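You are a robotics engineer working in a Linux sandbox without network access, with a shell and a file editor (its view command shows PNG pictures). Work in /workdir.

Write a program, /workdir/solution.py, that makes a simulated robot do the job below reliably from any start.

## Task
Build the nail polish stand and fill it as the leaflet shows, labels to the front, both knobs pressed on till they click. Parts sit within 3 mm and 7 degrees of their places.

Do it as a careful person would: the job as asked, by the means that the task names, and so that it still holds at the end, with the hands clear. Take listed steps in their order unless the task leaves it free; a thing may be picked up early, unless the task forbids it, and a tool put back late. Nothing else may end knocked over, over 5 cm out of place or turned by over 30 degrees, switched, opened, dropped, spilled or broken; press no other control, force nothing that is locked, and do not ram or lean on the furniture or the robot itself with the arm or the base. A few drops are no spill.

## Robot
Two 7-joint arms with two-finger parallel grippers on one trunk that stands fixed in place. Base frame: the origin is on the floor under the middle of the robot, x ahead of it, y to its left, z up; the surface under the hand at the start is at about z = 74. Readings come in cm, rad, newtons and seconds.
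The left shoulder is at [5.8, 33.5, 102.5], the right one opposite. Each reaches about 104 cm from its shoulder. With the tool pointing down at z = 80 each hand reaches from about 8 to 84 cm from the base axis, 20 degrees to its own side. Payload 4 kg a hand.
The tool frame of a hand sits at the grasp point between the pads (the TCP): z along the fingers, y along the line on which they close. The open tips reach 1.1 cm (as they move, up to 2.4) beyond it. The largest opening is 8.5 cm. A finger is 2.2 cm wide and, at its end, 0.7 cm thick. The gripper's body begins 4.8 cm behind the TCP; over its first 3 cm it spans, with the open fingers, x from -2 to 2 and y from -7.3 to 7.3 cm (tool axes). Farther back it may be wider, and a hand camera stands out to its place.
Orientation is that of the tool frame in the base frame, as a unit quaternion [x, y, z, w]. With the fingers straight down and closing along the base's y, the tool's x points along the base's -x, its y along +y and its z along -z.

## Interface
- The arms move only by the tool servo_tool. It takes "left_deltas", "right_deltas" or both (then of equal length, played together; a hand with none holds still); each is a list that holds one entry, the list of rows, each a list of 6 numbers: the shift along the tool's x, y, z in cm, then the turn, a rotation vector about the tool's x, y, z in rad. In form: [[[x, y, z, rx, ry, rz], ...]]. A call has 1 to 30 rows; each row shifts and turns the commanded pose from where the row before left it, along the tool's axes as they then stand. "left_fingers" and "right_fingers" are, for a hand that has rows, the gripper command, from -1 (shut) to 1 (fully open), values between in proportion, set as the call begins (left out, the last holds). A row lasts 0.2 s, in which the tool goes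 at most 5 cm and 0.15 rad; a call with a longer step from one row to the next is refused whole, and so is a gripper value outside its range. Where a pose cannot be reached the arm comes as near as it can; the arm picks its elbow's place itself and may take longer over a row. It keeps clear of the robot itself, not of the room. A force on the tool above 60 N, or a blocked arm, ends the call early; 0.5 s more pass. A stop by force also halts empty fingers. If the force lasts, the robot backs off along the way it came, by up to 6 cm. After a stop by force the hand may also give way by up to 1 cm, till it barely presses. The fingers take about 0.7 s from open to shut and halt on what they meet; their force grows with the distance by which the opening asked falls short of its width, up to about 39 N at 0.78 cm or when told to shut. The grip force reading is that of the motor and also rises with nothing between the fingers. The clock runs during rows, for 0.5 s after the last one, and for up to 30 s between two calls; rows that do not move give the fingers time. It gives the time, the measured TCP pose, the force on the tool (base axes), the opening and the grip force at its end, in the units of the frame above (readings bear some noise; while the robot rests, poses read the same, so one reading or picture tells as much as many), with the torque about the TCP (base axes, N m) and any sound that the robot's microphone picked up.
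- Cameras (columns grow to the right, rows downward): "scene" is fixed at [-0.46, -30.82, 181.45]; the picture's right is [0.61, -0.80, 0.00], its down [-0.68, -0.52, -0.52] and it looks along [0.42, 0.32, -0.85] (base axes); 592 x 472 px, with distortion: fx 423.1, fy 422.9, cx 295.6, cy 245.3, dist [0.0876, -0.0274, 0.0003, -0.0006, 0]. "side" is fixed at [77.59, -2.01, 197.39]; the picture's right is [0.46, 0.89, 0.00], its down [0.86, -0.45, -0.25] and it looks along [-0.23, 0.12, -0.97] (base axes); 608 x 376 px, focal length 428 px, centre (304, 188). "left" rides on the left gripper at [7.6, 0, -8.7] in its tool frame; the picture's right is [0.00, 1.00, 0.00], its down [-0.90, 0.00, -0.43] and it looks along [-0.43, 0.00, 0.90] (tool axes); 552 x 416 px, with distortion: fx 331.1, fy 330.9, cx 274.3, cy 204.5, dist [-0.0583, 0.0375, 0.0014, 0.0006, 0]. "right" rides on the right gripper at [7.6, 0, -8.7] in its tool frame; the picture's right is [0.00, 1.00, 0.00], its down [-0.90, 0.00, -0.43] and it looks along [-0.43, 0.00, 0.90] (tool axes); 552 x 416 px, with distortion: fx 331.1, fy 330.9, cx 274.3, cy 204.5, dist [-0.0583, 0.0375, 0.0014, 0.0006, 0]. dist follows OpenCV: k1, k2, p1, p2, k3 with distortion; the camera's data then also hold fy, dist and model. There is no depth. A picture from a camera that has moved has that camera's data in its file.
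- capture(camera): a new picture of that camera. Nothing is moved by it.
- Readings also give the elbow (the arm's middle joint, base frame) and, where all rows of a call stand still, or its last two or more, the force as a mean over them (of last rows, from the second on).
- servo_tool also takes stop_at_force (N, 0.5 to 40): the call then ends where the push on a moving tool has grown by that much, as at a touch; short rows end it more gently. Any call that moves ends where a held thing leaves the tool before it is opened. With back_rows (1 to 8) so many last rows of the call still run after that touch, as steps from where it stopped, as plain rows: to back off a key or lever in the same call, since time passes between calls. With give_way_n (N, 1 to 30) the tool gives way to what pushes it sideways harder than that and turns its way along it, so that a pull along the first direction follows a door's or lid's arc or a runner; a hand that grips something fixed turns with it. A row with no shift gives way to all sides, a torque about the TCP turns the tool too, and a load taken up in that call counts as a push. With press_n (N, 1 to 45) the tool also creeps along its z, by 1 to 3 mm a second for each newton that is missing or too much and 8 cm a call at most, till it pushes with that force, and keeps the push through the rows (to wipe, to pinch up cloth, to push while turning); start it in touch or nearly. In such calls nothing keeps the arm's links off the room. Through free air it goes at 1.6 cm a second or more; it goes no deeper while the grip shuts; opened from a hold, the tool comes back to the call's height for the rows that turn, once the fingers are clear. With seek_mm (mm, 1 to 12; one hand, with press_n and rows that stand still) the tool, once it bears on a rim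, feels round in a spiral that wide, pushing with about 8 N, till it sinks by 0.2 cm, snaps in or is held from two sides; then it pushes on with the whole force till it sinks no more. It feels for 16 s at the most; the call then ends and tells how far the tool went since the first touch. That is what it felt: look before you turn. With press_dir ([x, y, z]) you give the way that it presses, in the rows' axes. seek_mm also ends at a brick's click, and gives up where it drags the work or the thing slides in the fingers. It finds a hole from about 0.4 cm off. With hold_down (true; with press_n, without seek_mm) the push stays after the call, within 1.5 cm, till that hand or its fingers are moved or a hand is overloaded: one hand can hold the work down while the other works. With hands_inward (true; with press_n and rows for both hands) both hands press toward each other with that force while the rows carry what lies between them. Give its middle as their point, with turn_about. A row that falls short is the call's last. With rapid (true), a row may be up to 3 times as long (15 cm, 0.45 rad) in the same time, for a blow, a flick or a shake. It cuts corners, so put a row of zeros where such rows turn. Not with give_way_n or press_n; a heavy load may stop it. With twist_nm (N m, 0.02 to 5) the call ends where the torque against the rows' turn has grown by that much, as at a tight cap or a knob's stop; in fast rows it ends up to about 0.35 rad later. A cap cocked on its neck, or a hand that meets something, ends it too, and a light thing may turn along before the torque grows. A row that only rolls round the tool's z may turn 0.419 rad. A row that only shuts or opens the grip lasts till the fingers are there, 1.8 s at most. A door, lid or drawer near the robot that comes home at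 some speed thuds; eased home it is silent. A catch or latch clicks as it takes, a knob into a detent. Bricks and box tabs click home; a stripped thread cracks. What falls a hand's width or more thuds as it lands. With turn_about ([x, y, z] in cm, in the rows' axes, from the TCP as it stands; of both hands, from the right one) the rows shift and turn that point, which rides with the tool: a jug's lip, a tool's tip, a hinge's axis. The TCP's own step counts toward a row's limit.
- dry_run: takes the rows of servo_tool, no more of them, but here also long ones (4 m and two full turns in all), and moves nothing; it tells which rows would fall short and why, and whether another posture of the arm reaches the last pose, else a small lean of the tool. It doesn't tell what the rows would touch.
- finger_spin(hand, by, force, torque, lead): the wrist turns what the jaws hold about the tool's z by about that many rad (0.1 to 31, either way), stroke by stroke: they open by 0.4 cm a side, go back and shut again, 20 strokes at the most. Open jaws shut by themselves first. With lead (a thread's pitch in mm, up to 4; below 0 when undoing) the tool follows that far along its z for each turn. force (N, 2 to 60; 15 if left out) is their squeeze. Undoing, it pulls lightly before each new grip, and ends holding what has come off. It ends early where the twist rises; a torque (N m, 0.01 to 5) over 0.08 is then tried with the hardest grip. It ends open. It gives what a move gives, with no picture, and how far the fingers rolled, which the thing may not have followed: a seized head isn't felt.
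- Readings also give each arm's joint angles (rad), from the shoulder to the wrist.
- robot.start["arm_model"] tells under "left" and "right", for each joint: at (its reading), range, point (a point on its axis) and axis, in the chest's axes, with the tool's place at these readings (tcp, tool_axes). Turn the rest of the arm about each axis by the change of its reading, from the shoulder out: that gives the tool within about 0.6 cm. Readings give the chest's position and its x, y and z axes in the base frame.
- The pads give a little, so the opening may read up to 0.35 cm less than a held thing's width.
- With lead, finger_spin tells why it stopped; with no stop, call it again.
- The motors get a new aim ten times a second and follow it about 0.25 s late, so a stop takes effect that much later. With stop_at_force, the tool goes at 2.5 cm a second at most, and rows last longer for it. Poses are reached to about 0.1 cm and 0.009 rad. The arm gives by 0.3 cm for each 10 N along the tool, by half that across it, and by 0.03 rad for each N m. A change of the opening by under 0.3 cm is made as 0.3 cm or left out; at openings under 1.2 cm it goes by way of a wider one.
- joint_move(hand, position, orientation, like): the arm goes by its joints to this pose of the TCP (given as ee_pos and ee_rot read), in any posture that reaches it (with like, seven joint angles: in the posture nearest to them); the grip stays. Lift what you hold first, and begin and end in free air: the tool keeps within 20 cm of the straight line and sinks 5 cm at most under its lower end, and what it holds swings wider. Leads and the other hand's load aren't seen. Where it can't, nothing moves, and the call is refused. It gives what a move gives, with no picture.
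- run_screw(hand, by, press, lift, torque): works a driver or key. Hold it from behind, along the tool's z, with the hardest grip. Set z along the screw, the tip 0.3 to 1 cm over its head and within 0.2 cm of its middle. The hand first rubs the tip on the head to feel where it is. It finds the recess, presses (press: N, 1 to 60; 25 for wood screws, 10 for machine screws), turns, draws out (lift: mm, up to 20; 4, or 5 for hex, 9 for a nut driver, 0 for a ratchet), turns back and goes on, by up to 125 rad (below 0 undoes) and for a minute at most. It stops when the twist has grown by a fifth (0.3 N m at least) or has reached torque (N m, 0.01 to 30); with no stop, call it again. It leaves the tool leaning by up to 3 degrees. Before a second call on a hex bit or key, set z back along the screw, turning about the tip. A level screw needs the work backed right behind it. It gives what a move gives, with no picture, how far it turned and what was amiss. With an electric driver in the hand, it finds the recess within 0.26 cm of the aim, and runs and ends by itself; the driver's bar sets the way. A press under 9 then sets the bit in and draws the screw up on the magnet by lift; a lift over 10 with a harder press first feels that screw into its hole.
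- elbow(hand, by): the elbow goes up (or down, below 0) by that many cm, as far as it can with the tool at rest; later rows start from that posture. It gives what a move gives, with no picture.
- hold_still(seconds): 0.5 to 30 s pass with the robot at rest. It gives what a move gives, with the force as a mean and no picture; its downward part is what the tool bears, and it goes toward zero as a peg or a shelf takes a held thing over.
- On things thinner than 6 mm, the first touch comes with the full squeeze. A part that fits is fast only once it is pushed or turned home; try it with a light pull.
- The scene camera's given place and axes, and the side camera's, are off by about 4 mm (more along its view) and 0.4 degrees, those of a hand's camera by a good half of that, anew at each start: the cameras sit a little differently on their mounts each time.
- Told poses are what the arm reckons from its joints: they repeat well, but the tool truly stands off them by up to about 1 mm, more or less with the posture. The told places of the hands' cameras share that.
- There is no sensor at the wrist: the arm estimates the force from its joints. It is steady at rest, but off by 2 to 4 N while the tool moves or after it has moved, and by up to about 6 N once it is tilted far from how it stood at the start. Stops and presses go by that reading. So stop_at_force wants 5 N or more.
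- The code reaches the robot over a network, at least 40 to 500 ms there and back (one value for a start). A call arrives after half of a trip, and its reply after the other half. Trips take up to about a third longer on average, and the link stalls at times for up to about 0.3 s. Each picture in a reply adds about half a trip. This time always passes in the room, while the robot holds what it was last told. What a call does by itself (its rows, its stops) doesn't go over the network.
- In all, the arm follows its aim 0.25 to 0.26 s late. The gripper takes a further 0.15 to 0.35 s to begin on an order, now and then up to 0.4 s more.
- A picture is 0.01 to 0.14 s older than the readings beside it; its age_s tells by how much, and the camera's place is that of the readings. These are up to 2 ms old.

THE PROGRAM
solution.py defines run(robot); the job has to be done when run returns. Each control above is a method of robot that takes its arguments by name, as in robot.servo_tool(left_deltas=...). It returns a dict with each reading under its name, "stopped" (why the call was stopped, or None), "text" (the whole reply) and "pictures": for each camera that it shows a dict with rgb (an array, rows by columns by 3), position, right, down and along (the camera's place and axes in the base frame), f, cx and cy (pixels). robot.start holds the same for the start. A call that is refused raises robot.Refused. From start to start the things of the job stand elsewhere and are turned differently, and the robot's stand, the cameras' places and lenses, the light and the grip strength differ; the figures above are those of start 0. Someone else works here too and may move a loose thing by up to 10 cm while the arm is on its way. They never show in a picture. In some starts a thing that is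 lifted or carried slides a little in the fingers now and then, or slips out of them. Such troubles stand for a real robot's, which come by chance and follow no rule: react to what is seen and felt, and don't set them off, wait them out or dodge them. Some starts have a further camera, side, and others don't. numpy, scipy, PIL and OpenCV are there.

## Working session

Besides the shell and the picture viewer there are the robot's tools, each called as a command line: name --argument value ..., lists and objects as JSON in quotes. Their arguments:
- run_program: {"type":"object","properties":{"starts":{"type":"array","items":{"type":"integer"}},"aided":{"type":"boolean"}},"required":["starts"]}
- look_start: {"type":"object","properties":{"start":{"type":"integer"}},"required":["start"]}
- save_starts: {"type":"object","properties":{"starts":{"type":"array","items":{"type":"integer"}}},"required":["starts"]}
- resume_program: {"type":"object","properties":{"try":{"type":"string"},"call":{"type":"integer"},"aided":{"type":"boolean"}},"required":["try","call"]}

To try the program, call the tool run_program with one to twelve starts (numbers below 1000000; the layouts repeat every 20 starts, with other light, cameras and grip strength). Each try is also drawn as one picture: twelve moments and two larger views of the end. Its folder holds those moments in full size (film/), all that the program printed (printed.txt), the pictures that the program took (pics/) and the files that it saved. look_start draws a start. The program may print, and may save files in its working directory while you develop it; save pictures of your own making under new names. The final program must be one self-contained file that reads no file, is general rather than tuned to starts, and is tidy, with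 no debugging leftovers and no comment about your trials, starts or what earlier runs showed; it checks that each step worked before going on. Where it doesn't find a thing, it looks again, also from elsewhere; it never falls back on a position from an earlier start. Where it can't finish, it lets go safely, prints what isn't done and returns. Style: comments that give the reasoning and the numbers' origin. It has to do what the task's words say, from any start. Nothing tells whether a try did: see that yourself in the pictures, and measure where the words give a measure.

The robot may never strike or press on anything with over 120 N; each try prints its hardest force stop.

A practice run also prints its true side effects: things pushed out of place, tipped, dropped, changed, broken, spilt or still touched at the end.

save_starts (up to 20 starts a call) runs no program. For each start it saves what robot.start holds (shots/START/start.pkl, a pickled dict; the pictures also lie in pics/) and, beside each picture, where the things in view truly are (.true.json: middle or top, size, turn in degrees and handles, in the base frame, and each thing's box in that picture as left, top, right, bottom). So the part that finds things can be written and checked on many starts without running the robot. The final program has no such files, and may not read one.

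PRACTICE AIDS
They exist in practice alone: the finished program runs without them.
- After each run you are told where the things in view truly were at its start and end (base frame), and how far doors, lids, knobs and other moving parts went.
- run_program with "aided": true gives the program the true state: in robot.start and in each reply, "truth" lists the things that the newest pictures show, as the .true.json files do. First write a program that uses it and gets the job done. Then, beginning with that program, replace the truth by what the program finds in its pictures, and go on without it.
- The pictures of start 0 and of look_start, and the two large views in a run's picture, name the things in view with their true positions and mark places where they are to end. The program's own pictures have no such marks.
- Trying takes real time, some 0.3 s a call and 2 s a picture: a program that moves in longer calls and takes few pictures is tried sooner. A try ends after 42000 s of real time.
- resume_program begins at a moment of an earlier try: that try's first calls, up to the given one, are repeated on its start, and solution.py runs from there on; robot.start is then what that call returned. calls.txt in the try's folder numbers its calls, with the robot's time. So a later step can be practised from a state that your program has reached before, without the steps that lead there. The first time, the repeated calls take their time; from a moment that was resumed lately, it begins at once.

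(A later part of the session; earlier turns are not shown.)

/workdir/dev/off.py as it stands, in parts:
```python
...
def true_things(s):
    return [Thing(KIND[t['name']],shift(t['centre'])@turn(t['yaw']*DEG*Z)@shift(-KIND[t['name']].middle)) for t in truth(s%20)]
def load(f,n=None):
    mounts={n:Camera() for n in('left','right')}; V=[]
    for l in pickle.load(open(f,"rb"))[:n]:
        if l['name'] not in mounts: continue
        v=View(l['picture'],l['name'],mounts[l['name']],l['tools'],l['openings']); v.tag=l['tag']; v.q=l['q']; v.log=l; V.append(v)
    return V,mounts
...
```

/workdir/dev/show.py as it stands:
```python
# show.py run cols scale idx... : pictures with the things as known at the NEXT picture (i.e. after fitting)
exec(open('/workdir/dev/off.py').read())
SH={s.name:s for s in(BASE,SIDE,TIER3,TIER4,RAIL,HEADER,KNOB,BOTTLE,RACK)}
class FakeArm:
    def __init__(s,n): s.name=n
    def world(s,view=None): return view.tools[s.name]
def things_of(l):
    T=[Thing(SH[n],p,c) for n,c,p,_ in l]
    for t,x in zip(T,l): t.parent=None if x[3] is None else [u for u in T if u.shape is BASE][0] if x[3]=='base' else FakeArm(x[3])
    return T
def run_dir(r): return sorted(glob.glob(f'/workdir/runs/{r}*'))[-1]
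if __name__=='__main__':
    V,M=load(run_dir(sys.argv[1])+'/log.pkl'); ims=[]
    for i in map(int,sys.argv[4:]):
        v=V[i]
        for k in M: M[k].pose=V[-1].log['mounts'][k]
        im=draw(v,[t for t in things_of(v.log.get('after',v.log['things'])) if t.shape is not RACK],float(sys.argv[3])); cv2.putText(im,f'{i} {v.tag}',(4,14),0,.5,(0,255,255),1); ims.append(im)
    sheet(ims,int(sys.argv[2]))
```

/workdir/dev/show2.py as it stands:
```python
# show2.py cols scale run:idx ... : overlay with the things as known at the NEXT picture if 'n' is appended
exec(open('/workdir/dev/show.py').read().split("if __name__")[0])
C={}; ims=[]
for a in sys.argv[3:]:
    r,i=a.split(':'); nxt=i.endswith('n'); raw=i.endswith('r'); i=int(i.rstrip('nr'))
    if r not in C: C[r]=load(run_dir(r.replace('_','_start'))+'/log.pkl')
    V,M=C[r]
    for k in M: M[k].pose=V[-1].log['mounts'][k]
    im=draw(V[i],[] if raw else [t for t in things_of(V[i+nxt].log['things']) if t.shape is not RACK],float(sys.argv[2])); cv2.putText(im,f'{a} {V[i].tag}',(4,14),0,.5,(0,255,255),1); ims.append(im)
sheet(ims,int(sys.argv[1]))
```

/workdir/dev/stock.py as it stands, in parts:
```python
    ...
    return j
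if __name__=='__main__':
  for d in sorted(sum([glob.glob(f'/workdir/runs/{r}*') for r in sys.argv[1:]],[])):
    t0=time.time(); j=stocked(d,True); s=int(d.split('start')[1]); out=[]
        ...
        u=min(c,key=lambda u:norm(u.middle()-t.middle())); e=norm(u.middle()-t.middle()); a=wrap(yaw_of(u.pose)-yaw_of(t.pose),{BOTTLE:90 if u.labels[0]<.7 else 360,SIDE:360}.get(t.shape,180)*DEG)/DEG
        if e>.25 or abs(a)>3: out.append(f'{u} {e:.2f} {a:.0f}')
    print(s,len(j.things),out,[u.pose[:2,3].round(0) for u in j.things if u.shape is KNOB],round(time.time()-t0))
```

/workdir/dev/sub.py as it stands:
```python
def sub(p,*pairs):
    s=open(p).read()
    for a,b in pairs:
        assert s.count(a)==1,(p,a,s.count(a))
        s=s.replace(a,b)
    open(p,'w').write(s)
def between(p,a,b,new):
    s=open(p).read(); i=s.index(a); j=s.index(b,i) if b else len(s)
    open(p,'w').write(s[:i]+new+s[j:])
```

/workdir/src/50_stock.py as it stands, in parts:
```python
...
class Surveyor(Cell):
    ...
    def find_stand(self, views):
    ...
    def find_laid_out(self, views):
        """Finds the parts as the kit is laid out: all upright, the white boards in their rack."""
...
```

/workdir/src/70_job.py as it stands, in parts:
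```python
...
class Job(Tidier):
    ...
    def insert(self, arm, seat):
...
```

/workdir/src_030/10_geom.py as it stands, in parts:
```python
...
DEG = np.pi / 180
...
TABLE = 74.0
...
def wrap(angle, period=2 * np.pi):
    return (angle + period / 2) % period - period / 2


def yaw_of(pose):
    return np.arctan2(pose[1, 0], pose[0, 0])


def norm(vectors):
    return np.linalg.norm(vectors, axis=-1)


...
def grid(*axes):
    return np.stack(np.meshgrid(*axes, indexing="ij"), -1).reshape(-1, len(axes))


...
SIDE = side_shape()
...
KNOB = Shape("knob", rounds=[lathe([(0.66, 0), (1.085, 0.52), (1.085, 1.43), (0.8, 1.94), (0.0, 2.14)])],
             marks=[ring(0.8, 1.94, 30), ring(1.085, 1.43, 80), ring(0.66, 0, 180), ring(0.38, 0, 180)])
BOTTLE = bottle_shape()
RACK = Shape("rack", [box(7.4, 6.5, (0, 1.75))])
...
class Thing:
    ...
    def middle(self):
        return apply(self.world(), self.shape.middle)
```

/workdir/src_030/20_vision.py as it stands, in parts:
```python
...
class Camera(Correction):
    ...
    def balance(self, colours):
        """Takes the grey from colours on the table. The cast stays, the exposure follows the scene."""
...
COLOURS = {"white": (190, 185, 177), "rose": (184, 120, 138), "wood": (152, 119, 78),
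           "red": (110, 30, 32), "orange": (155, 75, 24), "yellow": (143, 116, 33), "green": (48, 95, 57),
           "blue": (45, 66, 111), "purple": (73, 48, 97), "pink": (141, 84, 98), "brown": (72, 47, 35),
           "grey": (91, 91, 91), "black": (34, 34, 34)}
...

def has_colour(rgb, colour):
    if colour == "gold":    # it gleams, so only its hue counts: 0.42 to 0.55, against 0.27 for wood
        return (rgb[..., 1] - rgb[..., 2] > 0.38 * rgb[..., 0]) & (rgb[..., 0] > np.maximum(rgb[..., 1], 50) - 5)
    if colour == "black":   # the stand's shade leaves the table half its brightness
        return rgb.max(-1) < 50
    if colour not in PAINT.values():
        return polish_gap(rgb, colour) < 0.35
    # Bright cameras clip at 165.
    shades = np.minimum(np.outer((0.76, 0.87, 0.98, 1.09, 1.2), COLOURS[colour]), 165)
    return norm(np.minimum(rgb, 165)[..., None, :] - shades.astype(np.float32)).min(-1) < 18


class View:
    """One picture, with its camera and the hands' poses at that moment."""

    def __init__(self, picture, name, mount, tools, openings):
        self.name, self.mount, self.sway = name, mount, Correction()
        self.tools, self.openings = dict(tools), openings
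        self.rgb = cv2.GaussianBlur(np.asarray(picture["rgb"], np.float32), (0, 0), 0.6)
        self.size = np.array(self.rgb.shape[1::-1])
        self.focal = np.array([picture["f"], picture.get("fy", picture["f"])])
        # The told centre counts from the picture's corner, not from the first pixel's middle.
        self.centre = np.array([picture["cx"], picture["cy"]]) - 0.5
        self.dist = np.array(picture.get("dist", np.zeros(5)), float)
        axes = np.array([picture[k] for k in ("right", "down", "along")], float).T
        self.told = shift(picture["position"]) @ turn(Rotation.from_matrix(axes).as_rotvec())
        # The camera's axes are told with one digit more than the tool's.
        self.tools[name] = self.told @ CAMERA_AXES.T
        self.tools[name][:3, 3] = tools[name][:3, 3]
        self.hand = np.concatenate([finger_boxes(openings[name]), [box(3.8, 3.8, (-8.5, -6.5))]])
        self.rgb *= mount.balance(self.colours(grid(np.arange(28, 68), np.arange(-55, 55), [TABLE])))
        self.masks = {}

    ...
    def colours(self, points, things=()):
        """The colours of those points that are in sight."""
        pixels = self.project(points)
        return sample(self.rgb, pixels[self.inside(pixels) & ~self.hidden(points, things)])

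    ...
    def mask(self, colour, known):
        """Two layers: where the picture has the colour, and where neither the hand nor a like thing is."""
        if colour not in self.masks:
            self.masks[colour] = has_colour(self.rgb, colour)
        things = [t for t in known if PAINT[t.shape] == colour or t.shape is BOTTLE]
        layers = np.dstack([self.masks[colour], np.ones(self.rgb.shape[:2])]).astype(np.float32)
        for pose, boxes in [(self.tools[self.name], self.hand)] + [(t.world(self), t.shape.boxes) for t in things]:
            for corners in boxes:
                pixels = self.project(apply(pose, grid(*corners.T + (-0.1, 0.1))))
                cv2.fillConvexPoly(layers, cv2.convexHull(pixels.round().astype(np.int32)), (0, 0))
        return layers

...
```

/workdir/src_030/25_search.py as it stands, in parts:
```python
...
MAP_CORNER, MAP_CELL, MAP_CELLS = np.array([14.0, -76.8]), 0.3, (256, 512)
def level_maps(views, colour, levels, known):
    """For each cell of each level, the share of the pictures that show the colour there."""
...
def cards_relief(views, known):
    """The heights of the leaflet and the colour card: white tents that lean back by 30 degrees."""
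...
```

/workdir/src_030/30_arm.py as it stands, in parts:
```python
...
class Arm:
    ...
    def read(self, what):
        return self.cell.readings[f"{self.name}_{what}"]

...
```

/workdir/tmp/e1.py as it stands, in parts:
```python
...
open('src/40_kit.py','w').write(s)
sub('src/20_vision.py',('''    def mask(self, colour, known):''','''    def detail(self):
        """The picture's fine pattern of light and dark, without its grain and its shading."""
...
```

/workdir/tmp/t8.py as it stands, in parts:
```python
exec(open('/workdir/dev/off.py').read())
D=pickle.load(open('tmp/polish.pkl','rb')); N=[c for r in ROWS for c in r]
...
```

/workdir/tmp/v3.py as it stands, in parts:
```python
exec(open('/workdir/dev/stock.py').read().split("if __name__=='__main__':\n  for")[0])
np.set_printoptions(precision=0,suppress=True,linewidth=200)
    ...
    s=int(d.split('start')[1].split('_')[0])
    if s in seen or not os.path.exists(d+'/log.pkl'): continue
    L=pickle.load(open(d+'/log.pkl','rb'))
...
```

```bash
cd /workdir && cat dev/sub.py; python3 - <<'E'
import sys; sys.path.insert(0,'dev')
from sub import *
sub('src/20_vision.py',
('def has_colour(rgb, colour):\n','def has_colour(rgb, colour, ceiling):\n'),
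('''    # Bright cameras clip at 165.
    shades = np.minimum(np.outer((0.76, 0.87, 0.98, 1.09, 1.2), COLOURS[colour]), 165)
    return norm(np.minimum(rgb, 165)[..., None, :] - shades.astype(np.float32)).min(-1) < 18''',
'''    shades = np.minimum(np.outer((0.76, 0.87, 0.98, 1.09, 1.2), COLOURS[colour]), ceiling)
    return norm(np.minimum(rgb, ceiling)[..., None, :] - shades.astype(np.float32)).min(-1) < 18'''),
('''        self.rgb *= mount.balance(self.colours(grid(np.arange(28, 68), np.arange(-55, 55), [TABLE])))
''','''        gains = mount.balance(self.colours(grid(np.arange(28, 68), np.arange(-55, 55), [TABLE])))
        self.rgb *= gains
        self.ceiling = np.minimum(252 * gains, 165)     # where each channel clips, or is bright enough for white
'''),
('has_colour(self.rgb, colour)','has_colour(self.rgb, colour, self.ceiling)'))
E
grep -n has_colour src/*.py dev/*.py; nproc; cat > dev/cast.py <<'E'
# offline first stock under altered cameras: cast.py mode starts...
exec(open('/workdir/dev/stock.py').read().split("if __name__=='__main__':\n  for")[0])
from multiprocessing import Pool
MODES={'as':((1,1,1),0),'warm':((1.45,1.08,.88),0),'cool':((.88,1.08,1.45),0),'bright':((1.45,1.45,1.45),0),'dark':((.5,.5,.5),2.5),'green':((.95,1.35,.95),0)}
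def alter(L,mode):
    g,n=MODES[mode]; rng=np.random.default_rng(0)
    for l in L:
        p=l['picture']; p['rgb']=np.clip(p['rgb']*np.array(g)+rng.normal(0,n+1e-9,p['rgb'].shape),0,255).round().astype(np.uint8)
    return L
def first(s,mode):
    L=alter(pickle.load(open(f'/workdir/tmp/first_{s}.pkl','rb')),mode); j=Job(R)
    V=[View(l['picture'],l['name'],j.mounts[l['name']],l['tools'],l['openings']) for l in L]
    if j.find_stand(V): j.find_laid_out(V)
    return j,V
def one(a):
    s,mode=a; cv2.setNumThreads(1)
    try: j,V=first(s,mode)
    except Exception as e: return s,mode,repr(e)
    out=[]
    for t in true_things(s):
        c=[u for u in j.things if u.shape is t.shape]
        if not c: out.append(f'NO {t}'); continue
        u=min(c,key=lambda u:norm(u.middle()-t.middle())); e=norm(u.middle()-t.middle()); a=wrap(yaw_of(u.pose)-yaw_of(t.pose),{BOTTLE:90 if u.labels[0]<.7 else 360,SIDE:360}.get(t.shape,180)*DEG)/DEG
        if e>.25 or abs(a)>3: out.append(f'{u} {e:.2f} {a:.0f}')
    cols={t.colour:t.middle() for t in j.things if t.colour}
    f=f'/workdir/tmp/cols_{s}.pkl'
    if mode=='as': pickle.dump((cols,j.cards),open(f,'wb'))
    else:
        c0,cards=pickle.load(open(f,'rb')); out+=[f'COL {c}' for c in cols if norm(cols[c]-c0[c])>1]
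    return s,mode,len(j.things),out,int((j.cards>TABLE).any(0).sum()*.3)
if __name__=='__main__':
    S=[int(x) for x in sys.argv[2:]] or sorted(int(f.split('_')[-1][:-4]) for f in glob.glob('/workdir/tmp/first_*.pkl'))
    with Pool(os.cpu_count()) as p:
        for r in p.imap(one,[(s,m) for m in sys.argv[1].split(',') for s in S]): print(*r,flush=True)
E
time OMP_NUM_THREADS=1 OPENBLAS_NUM_THREADS=1 python3 dev/cast.py as
```

```text
def sub(p,*pairs):
    s=open(p).read()
    for a,b in pairs:
        assert s.count(a)==1,(p,a,s.count(a))
        s=s.replace(a,b)
    open(p,'w').write(s)
def between(p,a,b,new):
    s=open(p).read(); i=s.index(a); j=s.index(b,i) if b else len(s)
    open(p,'w').write(s[:i]+new+s[j:])
src/20_vision.py:68:def has_colour(rgb, colour, ceiling):
src/20_vision.py:153:            self.masks[colour] = has_colour(self.rgb, colour, self.ceiling)
2
81 as 21 [] 74
82 as 21 [] 73
83 as 21 [] 72
88 as 21 [] 72
89 as 21 ['green bottle 0.02 4'] 72
90 as 21 [] 76
91 as 21 [] 74
92 as 21 [] 71
93 as 21 [] 72
96 as 21 [] 72
99 as 21 [] 71
109 as 21 [] 72
112 as 21 [] 69
115 as 21 [] 75
118 as 21 [] 72
120 as 21 [] 72
121 as 21 [] 73
122 as 21 [] 73
123 as 21 [] 72
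124 as 21 [] 74
125 as 21 [] 74
126 as 21 [] 71
127 as 21 [] 67
128 as 21 [] 72
130 as 21 [] 75
131 as 21 [] 76
132 as 21 [] 71
133 as 21 [] 74
134 as 21 [] 69
136 as 21 [] 72
137 as 21 [] 76
139 as 21 [] 71
real	9m13.542s
user	17m58.695s
sys	0m7.292s
```

```bash
cd /workdir && time OMP_NUM_THREADS=1 OPENBLAS_NUM_THREADS=1 python3 dev/cast.py warm,cool,bright,dark 120 122 125 130 136 139
```

```text
120 warm 21 [] 72
122 warm 21 [] 73
125 warm 21 [] 74
130 warm 21 [] 75
136 warm 21 [] 72
139 warm 21 [] 71
120 cool 21 [] 72
122 cool 21 [] 73
125 cool 21 [] 74
130 cool 21 [] 75
136 cool 21 [] 72
139 cool 21 [] 71
120 bright 21 [] 72
122 bright 21 [] 73
125 bright 21 [] 74
130 bright 21 [] 75
136 bright 21 [] 72
139 bright 21 [] 71
120 dark 21 [] 72
122 dark 21 [] 73
125 dark 21 [] 74
130 dark 21 [] 75
136 dark 21 [] 72
139 dark 21 [] 71
real	7m27.624s
user	14m6.919s
sys	0m4.951s
```

```bash
cd /workdir && cat > tmp/v4.py <<'E'
import pickle,numpy as np,cv2,glob
ims=[]
for s in (81,82,83,88,89,90,91,92,93,96,99,112,115,118,120,124,125,126,127,134,137):
    c=pickle.load(open(f'tmp/cols_{s}.pkl','rb'))[1]
    im=((c>74)*60+(c-74)*7).astype(np.uint8)[::-1,::-1][:140].copy(); cv2.putText(im,str(s),(4,130),0,.6,255,1); im[-1]=255; ims.append(im)
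cv2.imwrite('tmp/a.png',np.vstack([np.hstack(ims[i:i+3]) for i in range(0,21,3)]))
E
python3 tmp/v4.py
```

```text
(no output)
```

View /workdir/tmp/a.png

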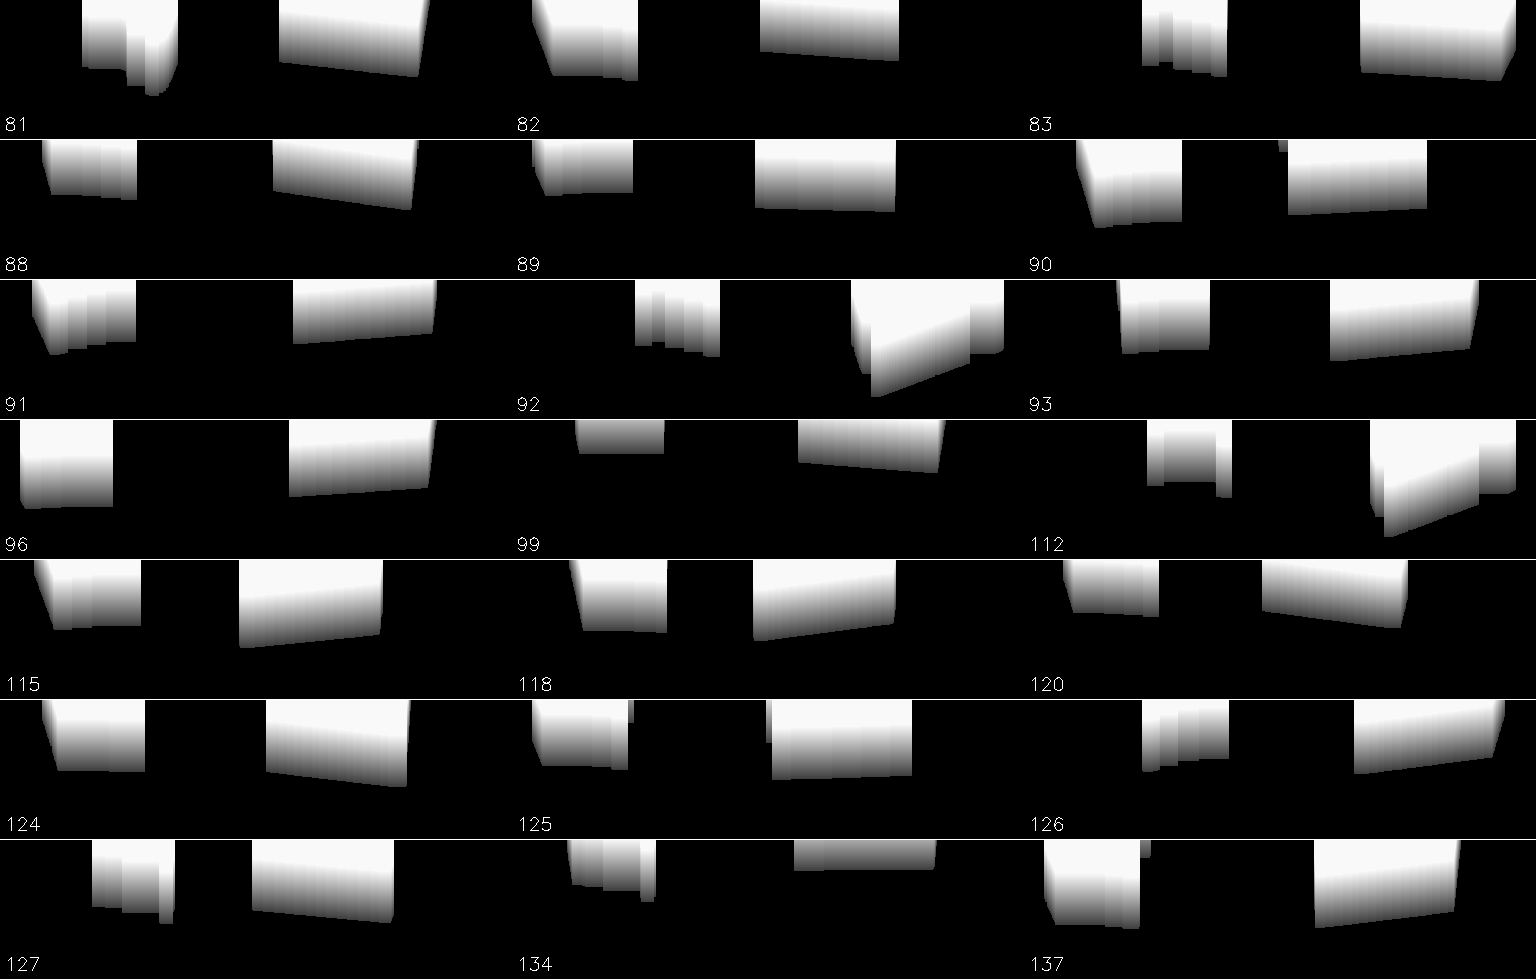

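```bash
cd /workdir && cat > tmp/v5.py <<'E'
exec(open('/workdir/dev/cast.py').read().split("def one(a)")[0])
ims=[]; W={}
for s in (81,83,92,112,126,127,134,82,88,89,90,91,93,96,99,115,118,120,124,125,137):
    d=sorted(glob.glob(f'runs/0[23]*_start{s}'))[0]
    L=pickle.load(open(d+'/log.pkl','rb')); j=Job(R)
    for k in j.mounts: j.mounts[k].pose=L[14]['mounts'][k]
    V=[View(l['picture'],l['name'],j.mounts[l['name']],l['tools'],l['openings']) for l in L[:14]]
    T=[t for t in things_of(L[14]['things']) if t.shape not in (BOTTLE,KNOB,RACK)]
    w=W[s]=level_maps(V,'white',[TABLE+.5],T)[0]
    im=(w*180+(w>.5)*75).astype(np.uint8)[::-1,::-1][:140].copy(); cv2.putText(im,str(s),(4,130),0,.6,255,1); im[-1]=255; ims.append(im)
pickle.dump(W,open('tmp/white.pkl','wb'))
cv2.imwrite('tmp/a.png',np.vstack([np.hstack(ims[i:i+3]) for i in range(0,21,3)]))
E
python3 tmp/v5.py
```

```text
(no output)
```

View /workdir/tmp/a.png

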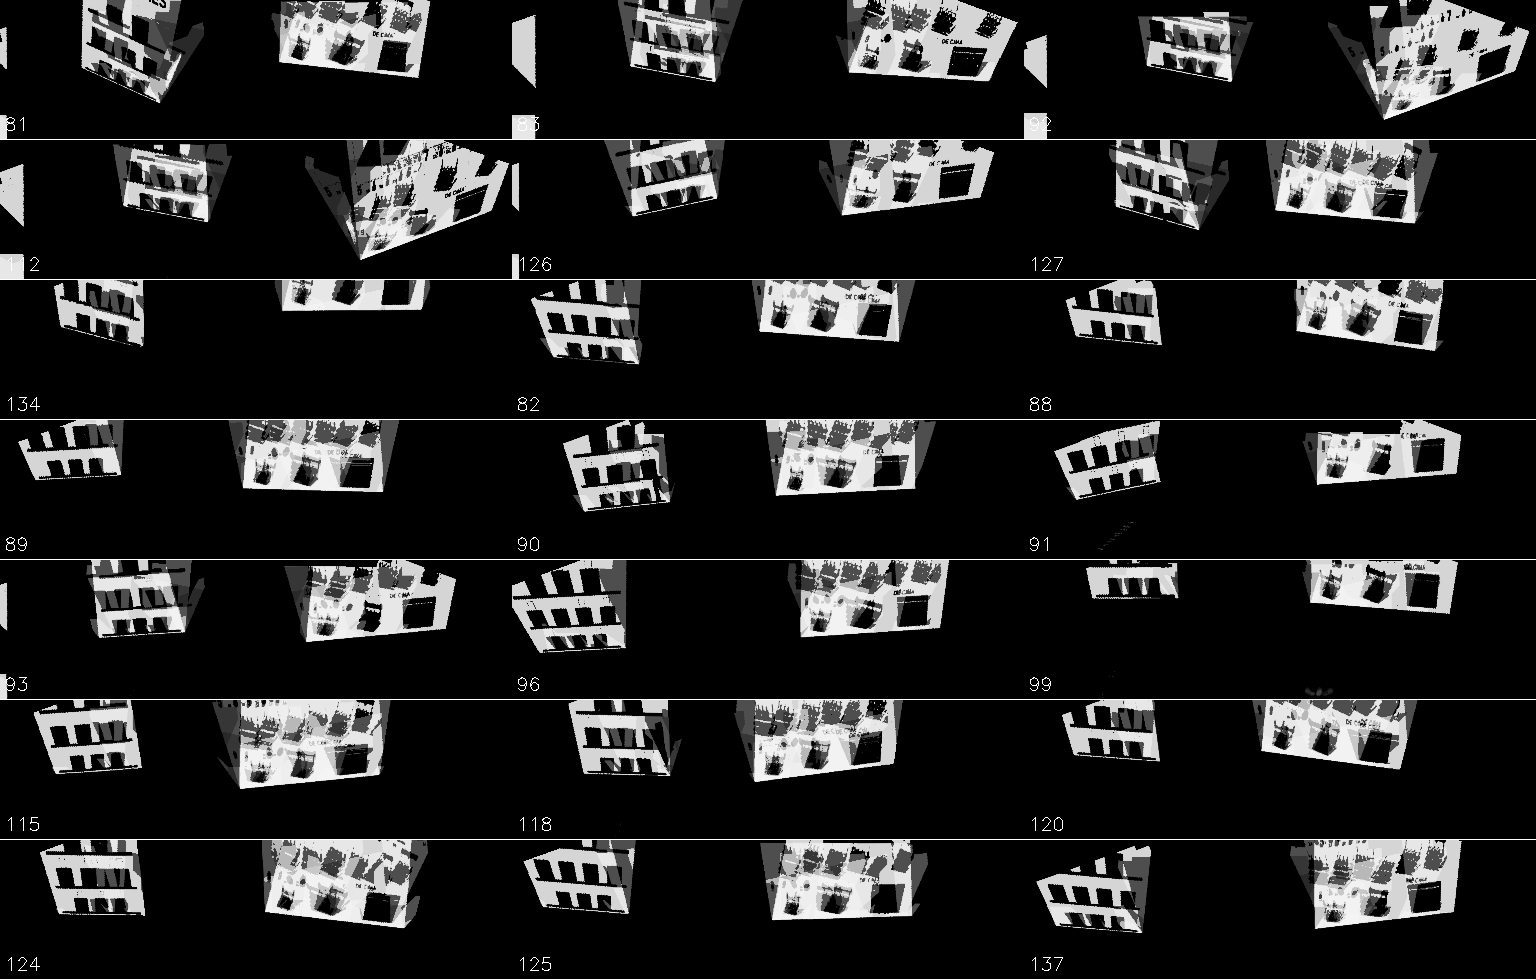

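```bash
cd /workdir && python3 - <<'E'
import sys; sys.path.insert(0,'dev')
from sub import *
between('src/25_search.py','    white = ndimage.binary_closing(',None,'''    patches = ndimage.label(ndimage.binary_dilation(white, iterations=4))[0] * white     # bridges the print
    cards = np.zeros(MAP_CELLS)
    for patch in np.flatnonzero(np.bincount(patches[white]) * MAP_CELL ** 2 > 25):
        cv2.fillConvexPoly(cards, cv2.convexHull(np.argwhere(patches.T == patch).astype(np.int32)), 1)
    behind = np.cumsum(np.maximum.accumulate(cards, axis=0), axis=0) * MAP_CELL
    return TABLE + np.minimum(behind * np.tan(60 * DEG), 27)
''')
E
cat > tmp/v6.py <<'E'
exec(open('/workdir/dev/off.py').read())
W=pickle.load(open('tmp/white.pkl','rb')); ims=[]
for s,w in W.items():
    level_maps=lambda *a:[w.copy()]
    c=cards_relief(0,0); c0=pickle.load(open(f'tmp/cols_{s}.pkl','rb'))[1]
    im=np.dstack([(c0>74)*200,(c>74)*60+(c-74)*7,(w>.5)*150]).astype(np.uint8)[::-1,::-1][:140].copy(); cv2.putText(im,str(s),(4,130),0,.6,(255,255,255),1); im[-1]=255; ims.append(im)
cv2.imwrite('tmp/a.png',np.vstack([np.hstack(ims[i:i+3]) for i in range(0,21,3)]))
E
python3 tmp/v6.py; grep -h -A12 "^AROUND knob" runs/0[23]*/notes.txt | grep "^    knob" | awk '{print $2,$3}' | sort -k2 -n | awk '{printf "%s/%s ",$1,$2}'
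```

```text
0.75/0.22 0.76/0.24 0.5/0.27 0.73/0.27 0.75/0.27 0.5/0.3 0.5/0.32 0.5/0.33 0.32/0.39 0.3/0.44 0.5/0.45 0.32/0.46 0.33/0.47 0.33/0.49 0.5/0.5 0.32/0.52 0.33/0.55 0.31/0.56 0.33/0.56 0.33/0.56 0.31/0.57 0.32/0.57 0.33/0.57 0.3/0.59 0.31/0.59 0.31/0.59 0.32/0.59 0.33/0.59 0.33/0.59 0.33/0.59 0.32/0.6 0.33/0.62 0.33/0.63 0.33/0.63 0.33/0.63 0.31/0.64 0.32/0.64 0.33/0.64 0.33/0.64 0.33/0.65 0.76/0.65 0.33/0.66 0.33/0.68 0.31/0.69 0.31/0.7 0.33/0.7 0.32/0.71 0.31/0.72 0.5/0.84 0.67/0.84 0.74/0.84 0.5/0.85 0.77/0.86 0.77/0.86 0.5/0.88 0.74/0.88 0.5/0.91 0.77/0.91 0.77/0.91 0.5/0.92 0.5/0.92 0.5/0.92 0.5/0.92 0.5/0.92 0.72/0.92 0.76/0.92 0.77/0.92 0.5/0.93 0.5/0.93 0.5/0.93 0.5/0.93 0.66/0.93 0.75/0.93 0.5/0.94 0.5/0.94 0.5/0.94 0.5/0.94 0.5/0.94 0.76/0.94 0.76/0.94 0.5/0.95 0.5/0.95 0.5/0.95 0.5/0.95 0.5/0.95 0.5/0.95 0.5/0.95 0.73/0.95 0.74/0.95 0.76/0.95 0.76/0.95 0.76/0.95 0.76/0.95 0.76/0.95 0.76/0.95 0.5/0.96 0.5/0.96 0.5/0.96 0.5/0.96 0.5/0.96 0.71/0.96 0.72/0.96 0.72/0.96 0.73/0.96 0.76/0.96 0.5/0.97 0.5/0.97 0.5/0.97 0.72/0.97 0.75/0.97 
```

View /workdir/tmp/a.png

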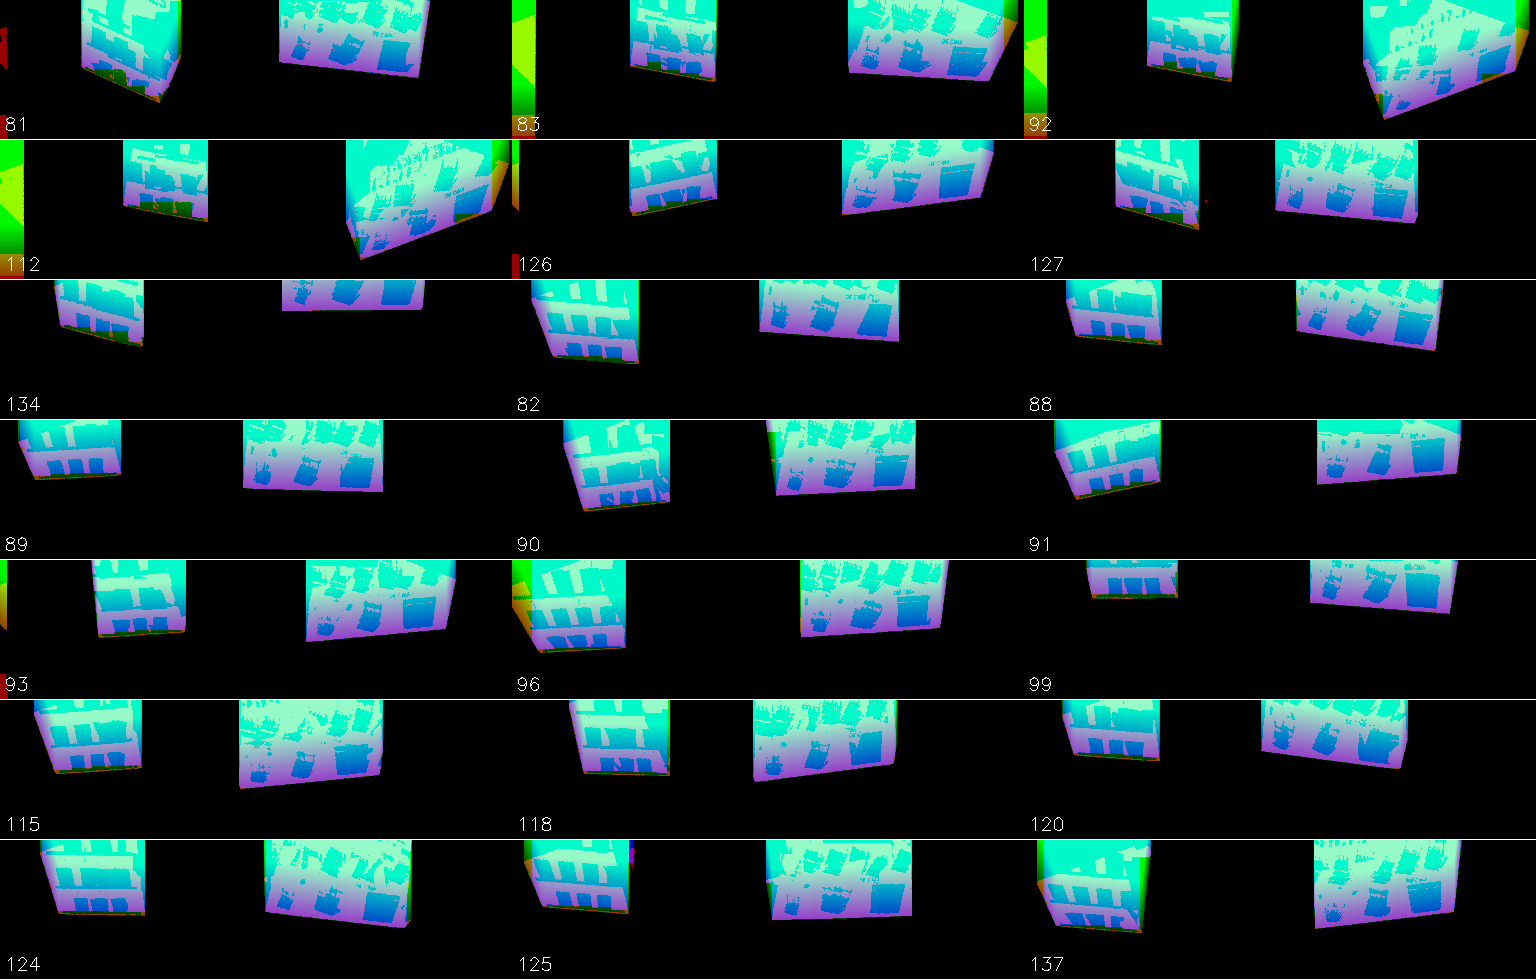

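```bash
cd /workdir && grep -B4 -A3 "left the tool" runs/0[23]*/notes.txt | grep "left the tool\|thud\|TROUBLE\|seize" | cut -c1-210; cat dev/plantest.py
```

```text
runs/024_start81/notes.txt-  pic 20 left seize
runs/024_start81/notes.txt:TROUBLE the held thing left the tool 180.8
runs/025_start89/notes.txt-  pic 15 left seize
runs/025_start89/notes.txt:TROUBLE the held thing left the tool 126.2
runs/025_start89/notes.txt:  ! 149.1 servo stopped in row 6 (left hand): the held thing left the tool; the commanded pose is now the measured one 
runs/025_start89/notes.txt-TROUBLE the side slipped out of the fingers 149.9
runs/025_start89/notes.txt-  pic 52 left seize
runs/025_start89/notes.txt:TROUBLE the held thing left the tool 486.8
runs/025_start92/notes.txt-  pic 15 right seize
runs/025_start92/notes.txt:TROUBLE the held thing left the tool 161.2
runs/027_start96/notes.txt-  pic 20 left seize
runs/027_start96/notes.txt:  ! 189.7 servo stopped in row 17 (left hand): the held thing left the tool; the commanded pose is now the measured one 
runs/027_start96/notes.txt-TROUBLE the side slipped out of the fingers 190.7
runs/028_start96/notes.txt-  pic 20 left seize
runs/028_start96/notes.txt:  ! 1341.7 servo stopped in row 9 (left hand): the held thing left the tool; the commanded pose is now the measured one 
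runs/028_start96/notes.txt-TROUBLE the knob slipped out of the fingers 1342.7
runs/030_start109/notes.txt-  pic 51 right seize
runs/030_start109/notes.txt:  ! 404.4 servo stopped in row 4 (right hand): the held thing left the tool; the commanded pose is now the measured one 
runs/030_start109/notes.txt-TROUBLE the four-well tier slipped out of the fingers 405.3
runs/031_start126/notes.txt-  pic 30 right seize
runs/031_start126/notes.txt:  ! 258.6 servo stopped in row 4 (right hand): the held thing left the tool; the commanded pose is now the measured one 
runs/031_start126/notes.txt-TROUBLE the four-well tier slipped out of the fingers 259.6
runs/031_start127/notes.txt-  pic 140 right seize
runs/031_start127/notes.txt:  ! 1066.3 servo stopped in row 8 (right hand): the held thing left the tool; the commanded pose is now the measured one 
runs/031_start127/notes.txt-  ! 1067.2 servo None {'heard': 'thud'}
runs/031_start127/notes.txt-TROUBLE the knob slipped out of the fingers 1067.2
runs/031_start127/notes.txt-  pic 229 left seize
runs/031_start127/notes.txt:  ! 1873.3 servo stopped in row 16 (left hand): the held thing left the tool; the commanded pose is now the measured one 
runs/031_start127/notes.txt-TROUBLE the knob slipped out of the fingers 1874.1
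runs/031_start127/notes.txt-  pic 262 left seize
runs/031_start127/notes.txt:  ! 2178.4 servo stopped in row 20 (left hand): the held thing left the tool; the commanded pose is now the measured one 
runs/031_start127/notes.txt-TROUBLE the knob slipped out of the fingers 2179.2
runs/031_start127/notes.txt-  pic 335 left seize
runs/031_start127/notes.txt:  ! 2910.1 servo stopped in row 24 (left hand): the held thing left the tool; the commanded pose is now the measured one 
runs/031_start127/notes.txt-TROUBLE the knob slipped out of the fingers 2910.9
runs/031_start137/notes.txt-  pic 30 right seize
runs/031_start137/notes.txt:  ! 263.4 servo stopped in row 9 (right hand): the held thing left the tool; the commanded pose is now the measured one 
runs/031_start137/notes.txt-TROUBLE the four-well tier slipped out of the fingers 264.2
# offline: nominal plans and put-down spots on all recorded first surveys
exec(open('/workdir/dev/fallen.py').read())
seen=set()
for d in sorted(glob.glob('/workdir/runs/*/stock.pkl')):
    d=d[:-10]; n=int(d.split('start')[1])%20
    if n in seen or n%2!=int(sys.argv[1]): continue
    seen.add(n); j=stocked(d); o=[]; t0=time.time(); T=true_things(n)
    for b in j.things:
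        c=[t for t in T if t.shape is BOTTLE and b.shape is BOTTLE and norm(t.middle()-b.middle())<1]
        if c: b.pose=c[0].pose
    for i,seat in enumerate(j.seats):
        th=[t for t in j.loose() if (t.shape,t.colour)==(seat.shape,seat.colour)]; p=j.plan(th,seat)
        if p is None: t=th[0]; H=j.holds(t); o.append(f'NOPLAN {seat} holds {len(H)}'); arm,g,_=H[0]
        else: arm,t,g,op,spin=p
        arm.load=t; t.parent=arm; t.pose=inv(g.pose); j.readings[arm.name+'_grip_width']=g.width
        if p is None or i in(0,2,6):
            try: q=j.resting_place(arm,t,g); o.append(f'{str(seat)[:5]} {q[:2,3].round().astype(int)}'+('' if j.plan([Thing(t.shape,q)],seat) else ' UNFETCHABLE'))
            except Trouble as e: o.append(str(e))
        arm.load=None; t.parent=j.base; t.pose=seat.pose; seat.thing=t
    print(n,' | '.join(o),round(time.time()-t0),flush=True)
```

```bash
cd /workdir && cat dev/mkres.py dev/drop.py dev/x_each.py; grep -n capture runs/031_start127/calls.txt | sed -n 139,141p; grep -n -A25 "1341.7" runs/028_start96/notes.txt | cut -c1-150 | grep -v survey;  grep -n -B8 "1341.7" runs/028_start96/notes.txt | cut -c1-150
```

```text
# mkres.py RUN_START PIC [extra.py..]: solution.py that starts with the state known at that picture of that run (for resume_program)
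import sys; A=sys.argv[1:]
exec(open('/workdir/dev/fallen.py').read())
import base64,zlib
d=run_dir(A[0].replace('_','_start')); L=pickle.load(open(d+'/log.pkl','rb')); l=L[int(A[1])]
try: first=pickle.load(open(d+'/first.pkl','rb'))
except FileNotFoundError: j=stocked(d); first=dict(cards=j.cards.astype(np.float32),lettering=j.lettering,laid_out=j.laid_out.points[np.unique(j.laid_out.convex_hull)])
blob=base64.b64encode(zlib.compress(pickle.dumps((l['things'],l['mounts'],first))))
s=''.join(open(f).read() for f in sorted(glob.glob('/workdir/src/*.py'))+['/workdir/dev/aid.py'])
s+=f'''
import base64,zlib
_init=Job.__init__
def _i(j,robot):
    _init(j,robot); T,M,first=pickle.loads(zlib.decompress(base64.b64decode({blob!r})))
    SH={{s.name:s for s in(BASE,SIDE,TIER3,TIER4,RAIL,HEADER,KNOB,BOTTLE,RACK)}}; j.__dict__.update(first); j.laid_out=Delaunay(j.laid_out)
    for n,c,p,par in T:
        if par not in(None,'base'): continue
        t=Thing(SH[n],p,c); j.things.append(t)
        if t.shape is BASE: j.base=t
        if t.shape is RACK: j.rack=t
        if par: t.parent=j.base; t.marked=True; min(j.seats,key=lambda s:norm(s.pose[:3,3]-p[:3,3])).thing=t
    for s in j.seats: s.clicked=s.shape is KNOB and s.thing is not None
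    for k in M: j.mounts[k].pose=M[k]
Job.__init__=_i
'''+''.join(open(f).read() for f in A[2:])
open('/workdir/solution.py','w').write(s)
# ---- development only: lets go of the load on the way, to practise the recovery
DROP={'at':None}
_servo=Arm.servo
def _dservo(s,rows,**o):
    if DROP['at'] is None or s.load is None or o: return _servo(s,rows,**o)
    k=DROP['at']
    if k>=len(rows): DROP['at']=k-len(rows); return _servo(s,rows)
    DROP['at']=None
    if k: _servo(s,rows[:k])
    note('FALLEN forced',s.load,s.load.middle())
    _servo(s,rows[k:k+2],**{f'{s.name}_fingers':(s.read('grip_width')+.5)/4.25-1})
    return 'the held thing left the tool'
Arm.servo=_dservo
def arm_drop(job,arm,seat,fraction):
    DROP['at']=int(fraction*(len(arm.marks(arm.route(job.hover_over(seat)@inv(arm.load.pose)),3.0))-2))
# forced drop on the first attempt of chosen seats
_ins=Job.insert; _done=set(); _R=[]
class _End(BaseException): pass
def _insert(s,arm,seat):
    if not _R:
        _R.append(np.random.default_rng(int(abs(s.robot.start['left_ee_pos'][0])*100))); _R.append(CHOOSE(_R[0]))
    i=s.seats.index(seat)
    if i in _R[1] and i not in _done: _done.add(i); arm_drop(s,arm,seat,_R[0].uniform(0,1))
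    try: _ins(s,arm,seat)
    finally: DROP['at']=None
    if i==LAST: raise _End
Job.insert=_insert
_w=Job.work
def _work(s):
    try: _w(s)
    except _End: print('reached',LAST)
Job.work=_work
572:572 1034.4 s capture
579:579 1054.9 s capture
584:584 1062.3 s capture
66:  ! 1341.7 servo stopped in row 9 (left hand): the held thing left the tool; the commanded pose is now the measured one 
67-TROUBLE the knob slipped out of the fingers 1342.7
82-stand 0.96 [56.303  5.740 74.010]
83-    knob 0.83 0.93 [42.209 26.339 75.139] [-0.519  0.854 -0.044] 6
84-  in place side 0.96 0.07
85-  in place side 0.94 0.07
86-  in place three-well tier 0.96 0.08
87-  in place four-well tier 0.96 0.06
88-  in place three-well tier 0.95 0.04
89-  in place back rail 0.99 0.07
90-  in place brown bottle 0.94 0.1
91-  in place grey bottle 0.96 0.15
58-  ! 1319.4 servo None {'heard': 'snap'}
59-press 15 snap [0.4, 2.6, 14.6] [ 0.135  0.013 -0.181]
60-== knob
61-  pic 19 left fetch
62-pre left 0.96 [-0.033  0.008  0.002 -0.041  0.004 -1.060] grasp [ 0.129  0.224 -0.966] 4.0
63-grip 2.21 23.8 [-0.041 -0.018 -0.053 -0.018  0.154  0.012]
64-  pic 20 left seize
65-closed 0.95
66:  ! 1341.7 servo stopped in row 9 (left hand): the held thing left the tool; the commanded pose is now the measured one 
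```

```bash
cd /workdir && sed -n 76,112p runs/031_start127/notes.txt | cut -c1-200; python3 dev/show2.py 2 1.4 031_127:25n 031_127:26r 031_127:26n 031_127:23n; grep -h "^  stand" runs/03*/notes.txt | awk '{print $2}' | sort -n | uniq -c | head -20
```

```text
  loose 0.83 0.85 [-0.041 -0.015 -0.047 -0.142  0.262 -0.210]
  stand 0.93 [ 0.009 -0.013  0.007 -0.029] lean [0.002]
    align 2 0.028
lowered [-0.032 -0.032 -0.014 -0.042 -0.032  0.036] [-1.500 -0.500  4.600]
  pic 22 left measure
  load 0.91 [-0.013 -0.046 -0.008  0.005 -0.323 -0.186]
  stand 0.92 [-0.006  0.016  0.000 -0.048] lean [0.002]
SEEN 0 [ 0.020  0.001 -0.007  0.012  0.001 -0.052]
  pic 23 left insert
  stand 0.93 [ 0.008 -0.022  0.002  0.101] lean [0.072 0.030]
  in place side 0.94 0.05
PLACED side 174.3
== three-well tier
  pic 24 left fetch
pre left 0.98 [ 0.000  0.022  0.050 -0.122 -0.260  0.015] grasp [-0.000  0.000 -1.000] 6.2
grip 4.44 42.8 [ 0.018 -0.016  0.015  0.193 -0.025 -0.018]
  pic 25 left seize
closed 0.97
  pic 26 left measure
  load 0.95 [-0.003 -0.022  0.047 -0.263 -0.172 -0.073]
  stand 0.7 [-0.006 -0.043  0.008 -0.189] lean [0.072 0.357]
TROUBLE the stand is not where it was 197.8
  pic 27 left unload
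  load 0.95 [-0.002 -0.014  0.059 -0.196 -0.185 -0.054]
DOWN three-well tier [34.000  8.000 74.700] [0.000 0.000 1.000]
  pic 28 left survey
  pic 29 left survey
  pic 30 left survey
  pic 31 left survey
  pic 32 left survey
  pic 33 left survey
  pic 34 left survey
  pic 35 right survey
  pic 36 right survey
  pic 37 right survey
  pic 38 right survey
  pic 39 right survey
      1 0.7
      1 0.78
      1 0.81
      1 0.83
      1 0.84
      4 0.86
      4 0.87
     10 0.88
     22 0.89
     24 0.9
     48 0.91
     87 0.92
    125 0.93
    126 0.94
    169 0.95
    201 0.96
    201 0.97
    140 0.98
     14 0.99
```

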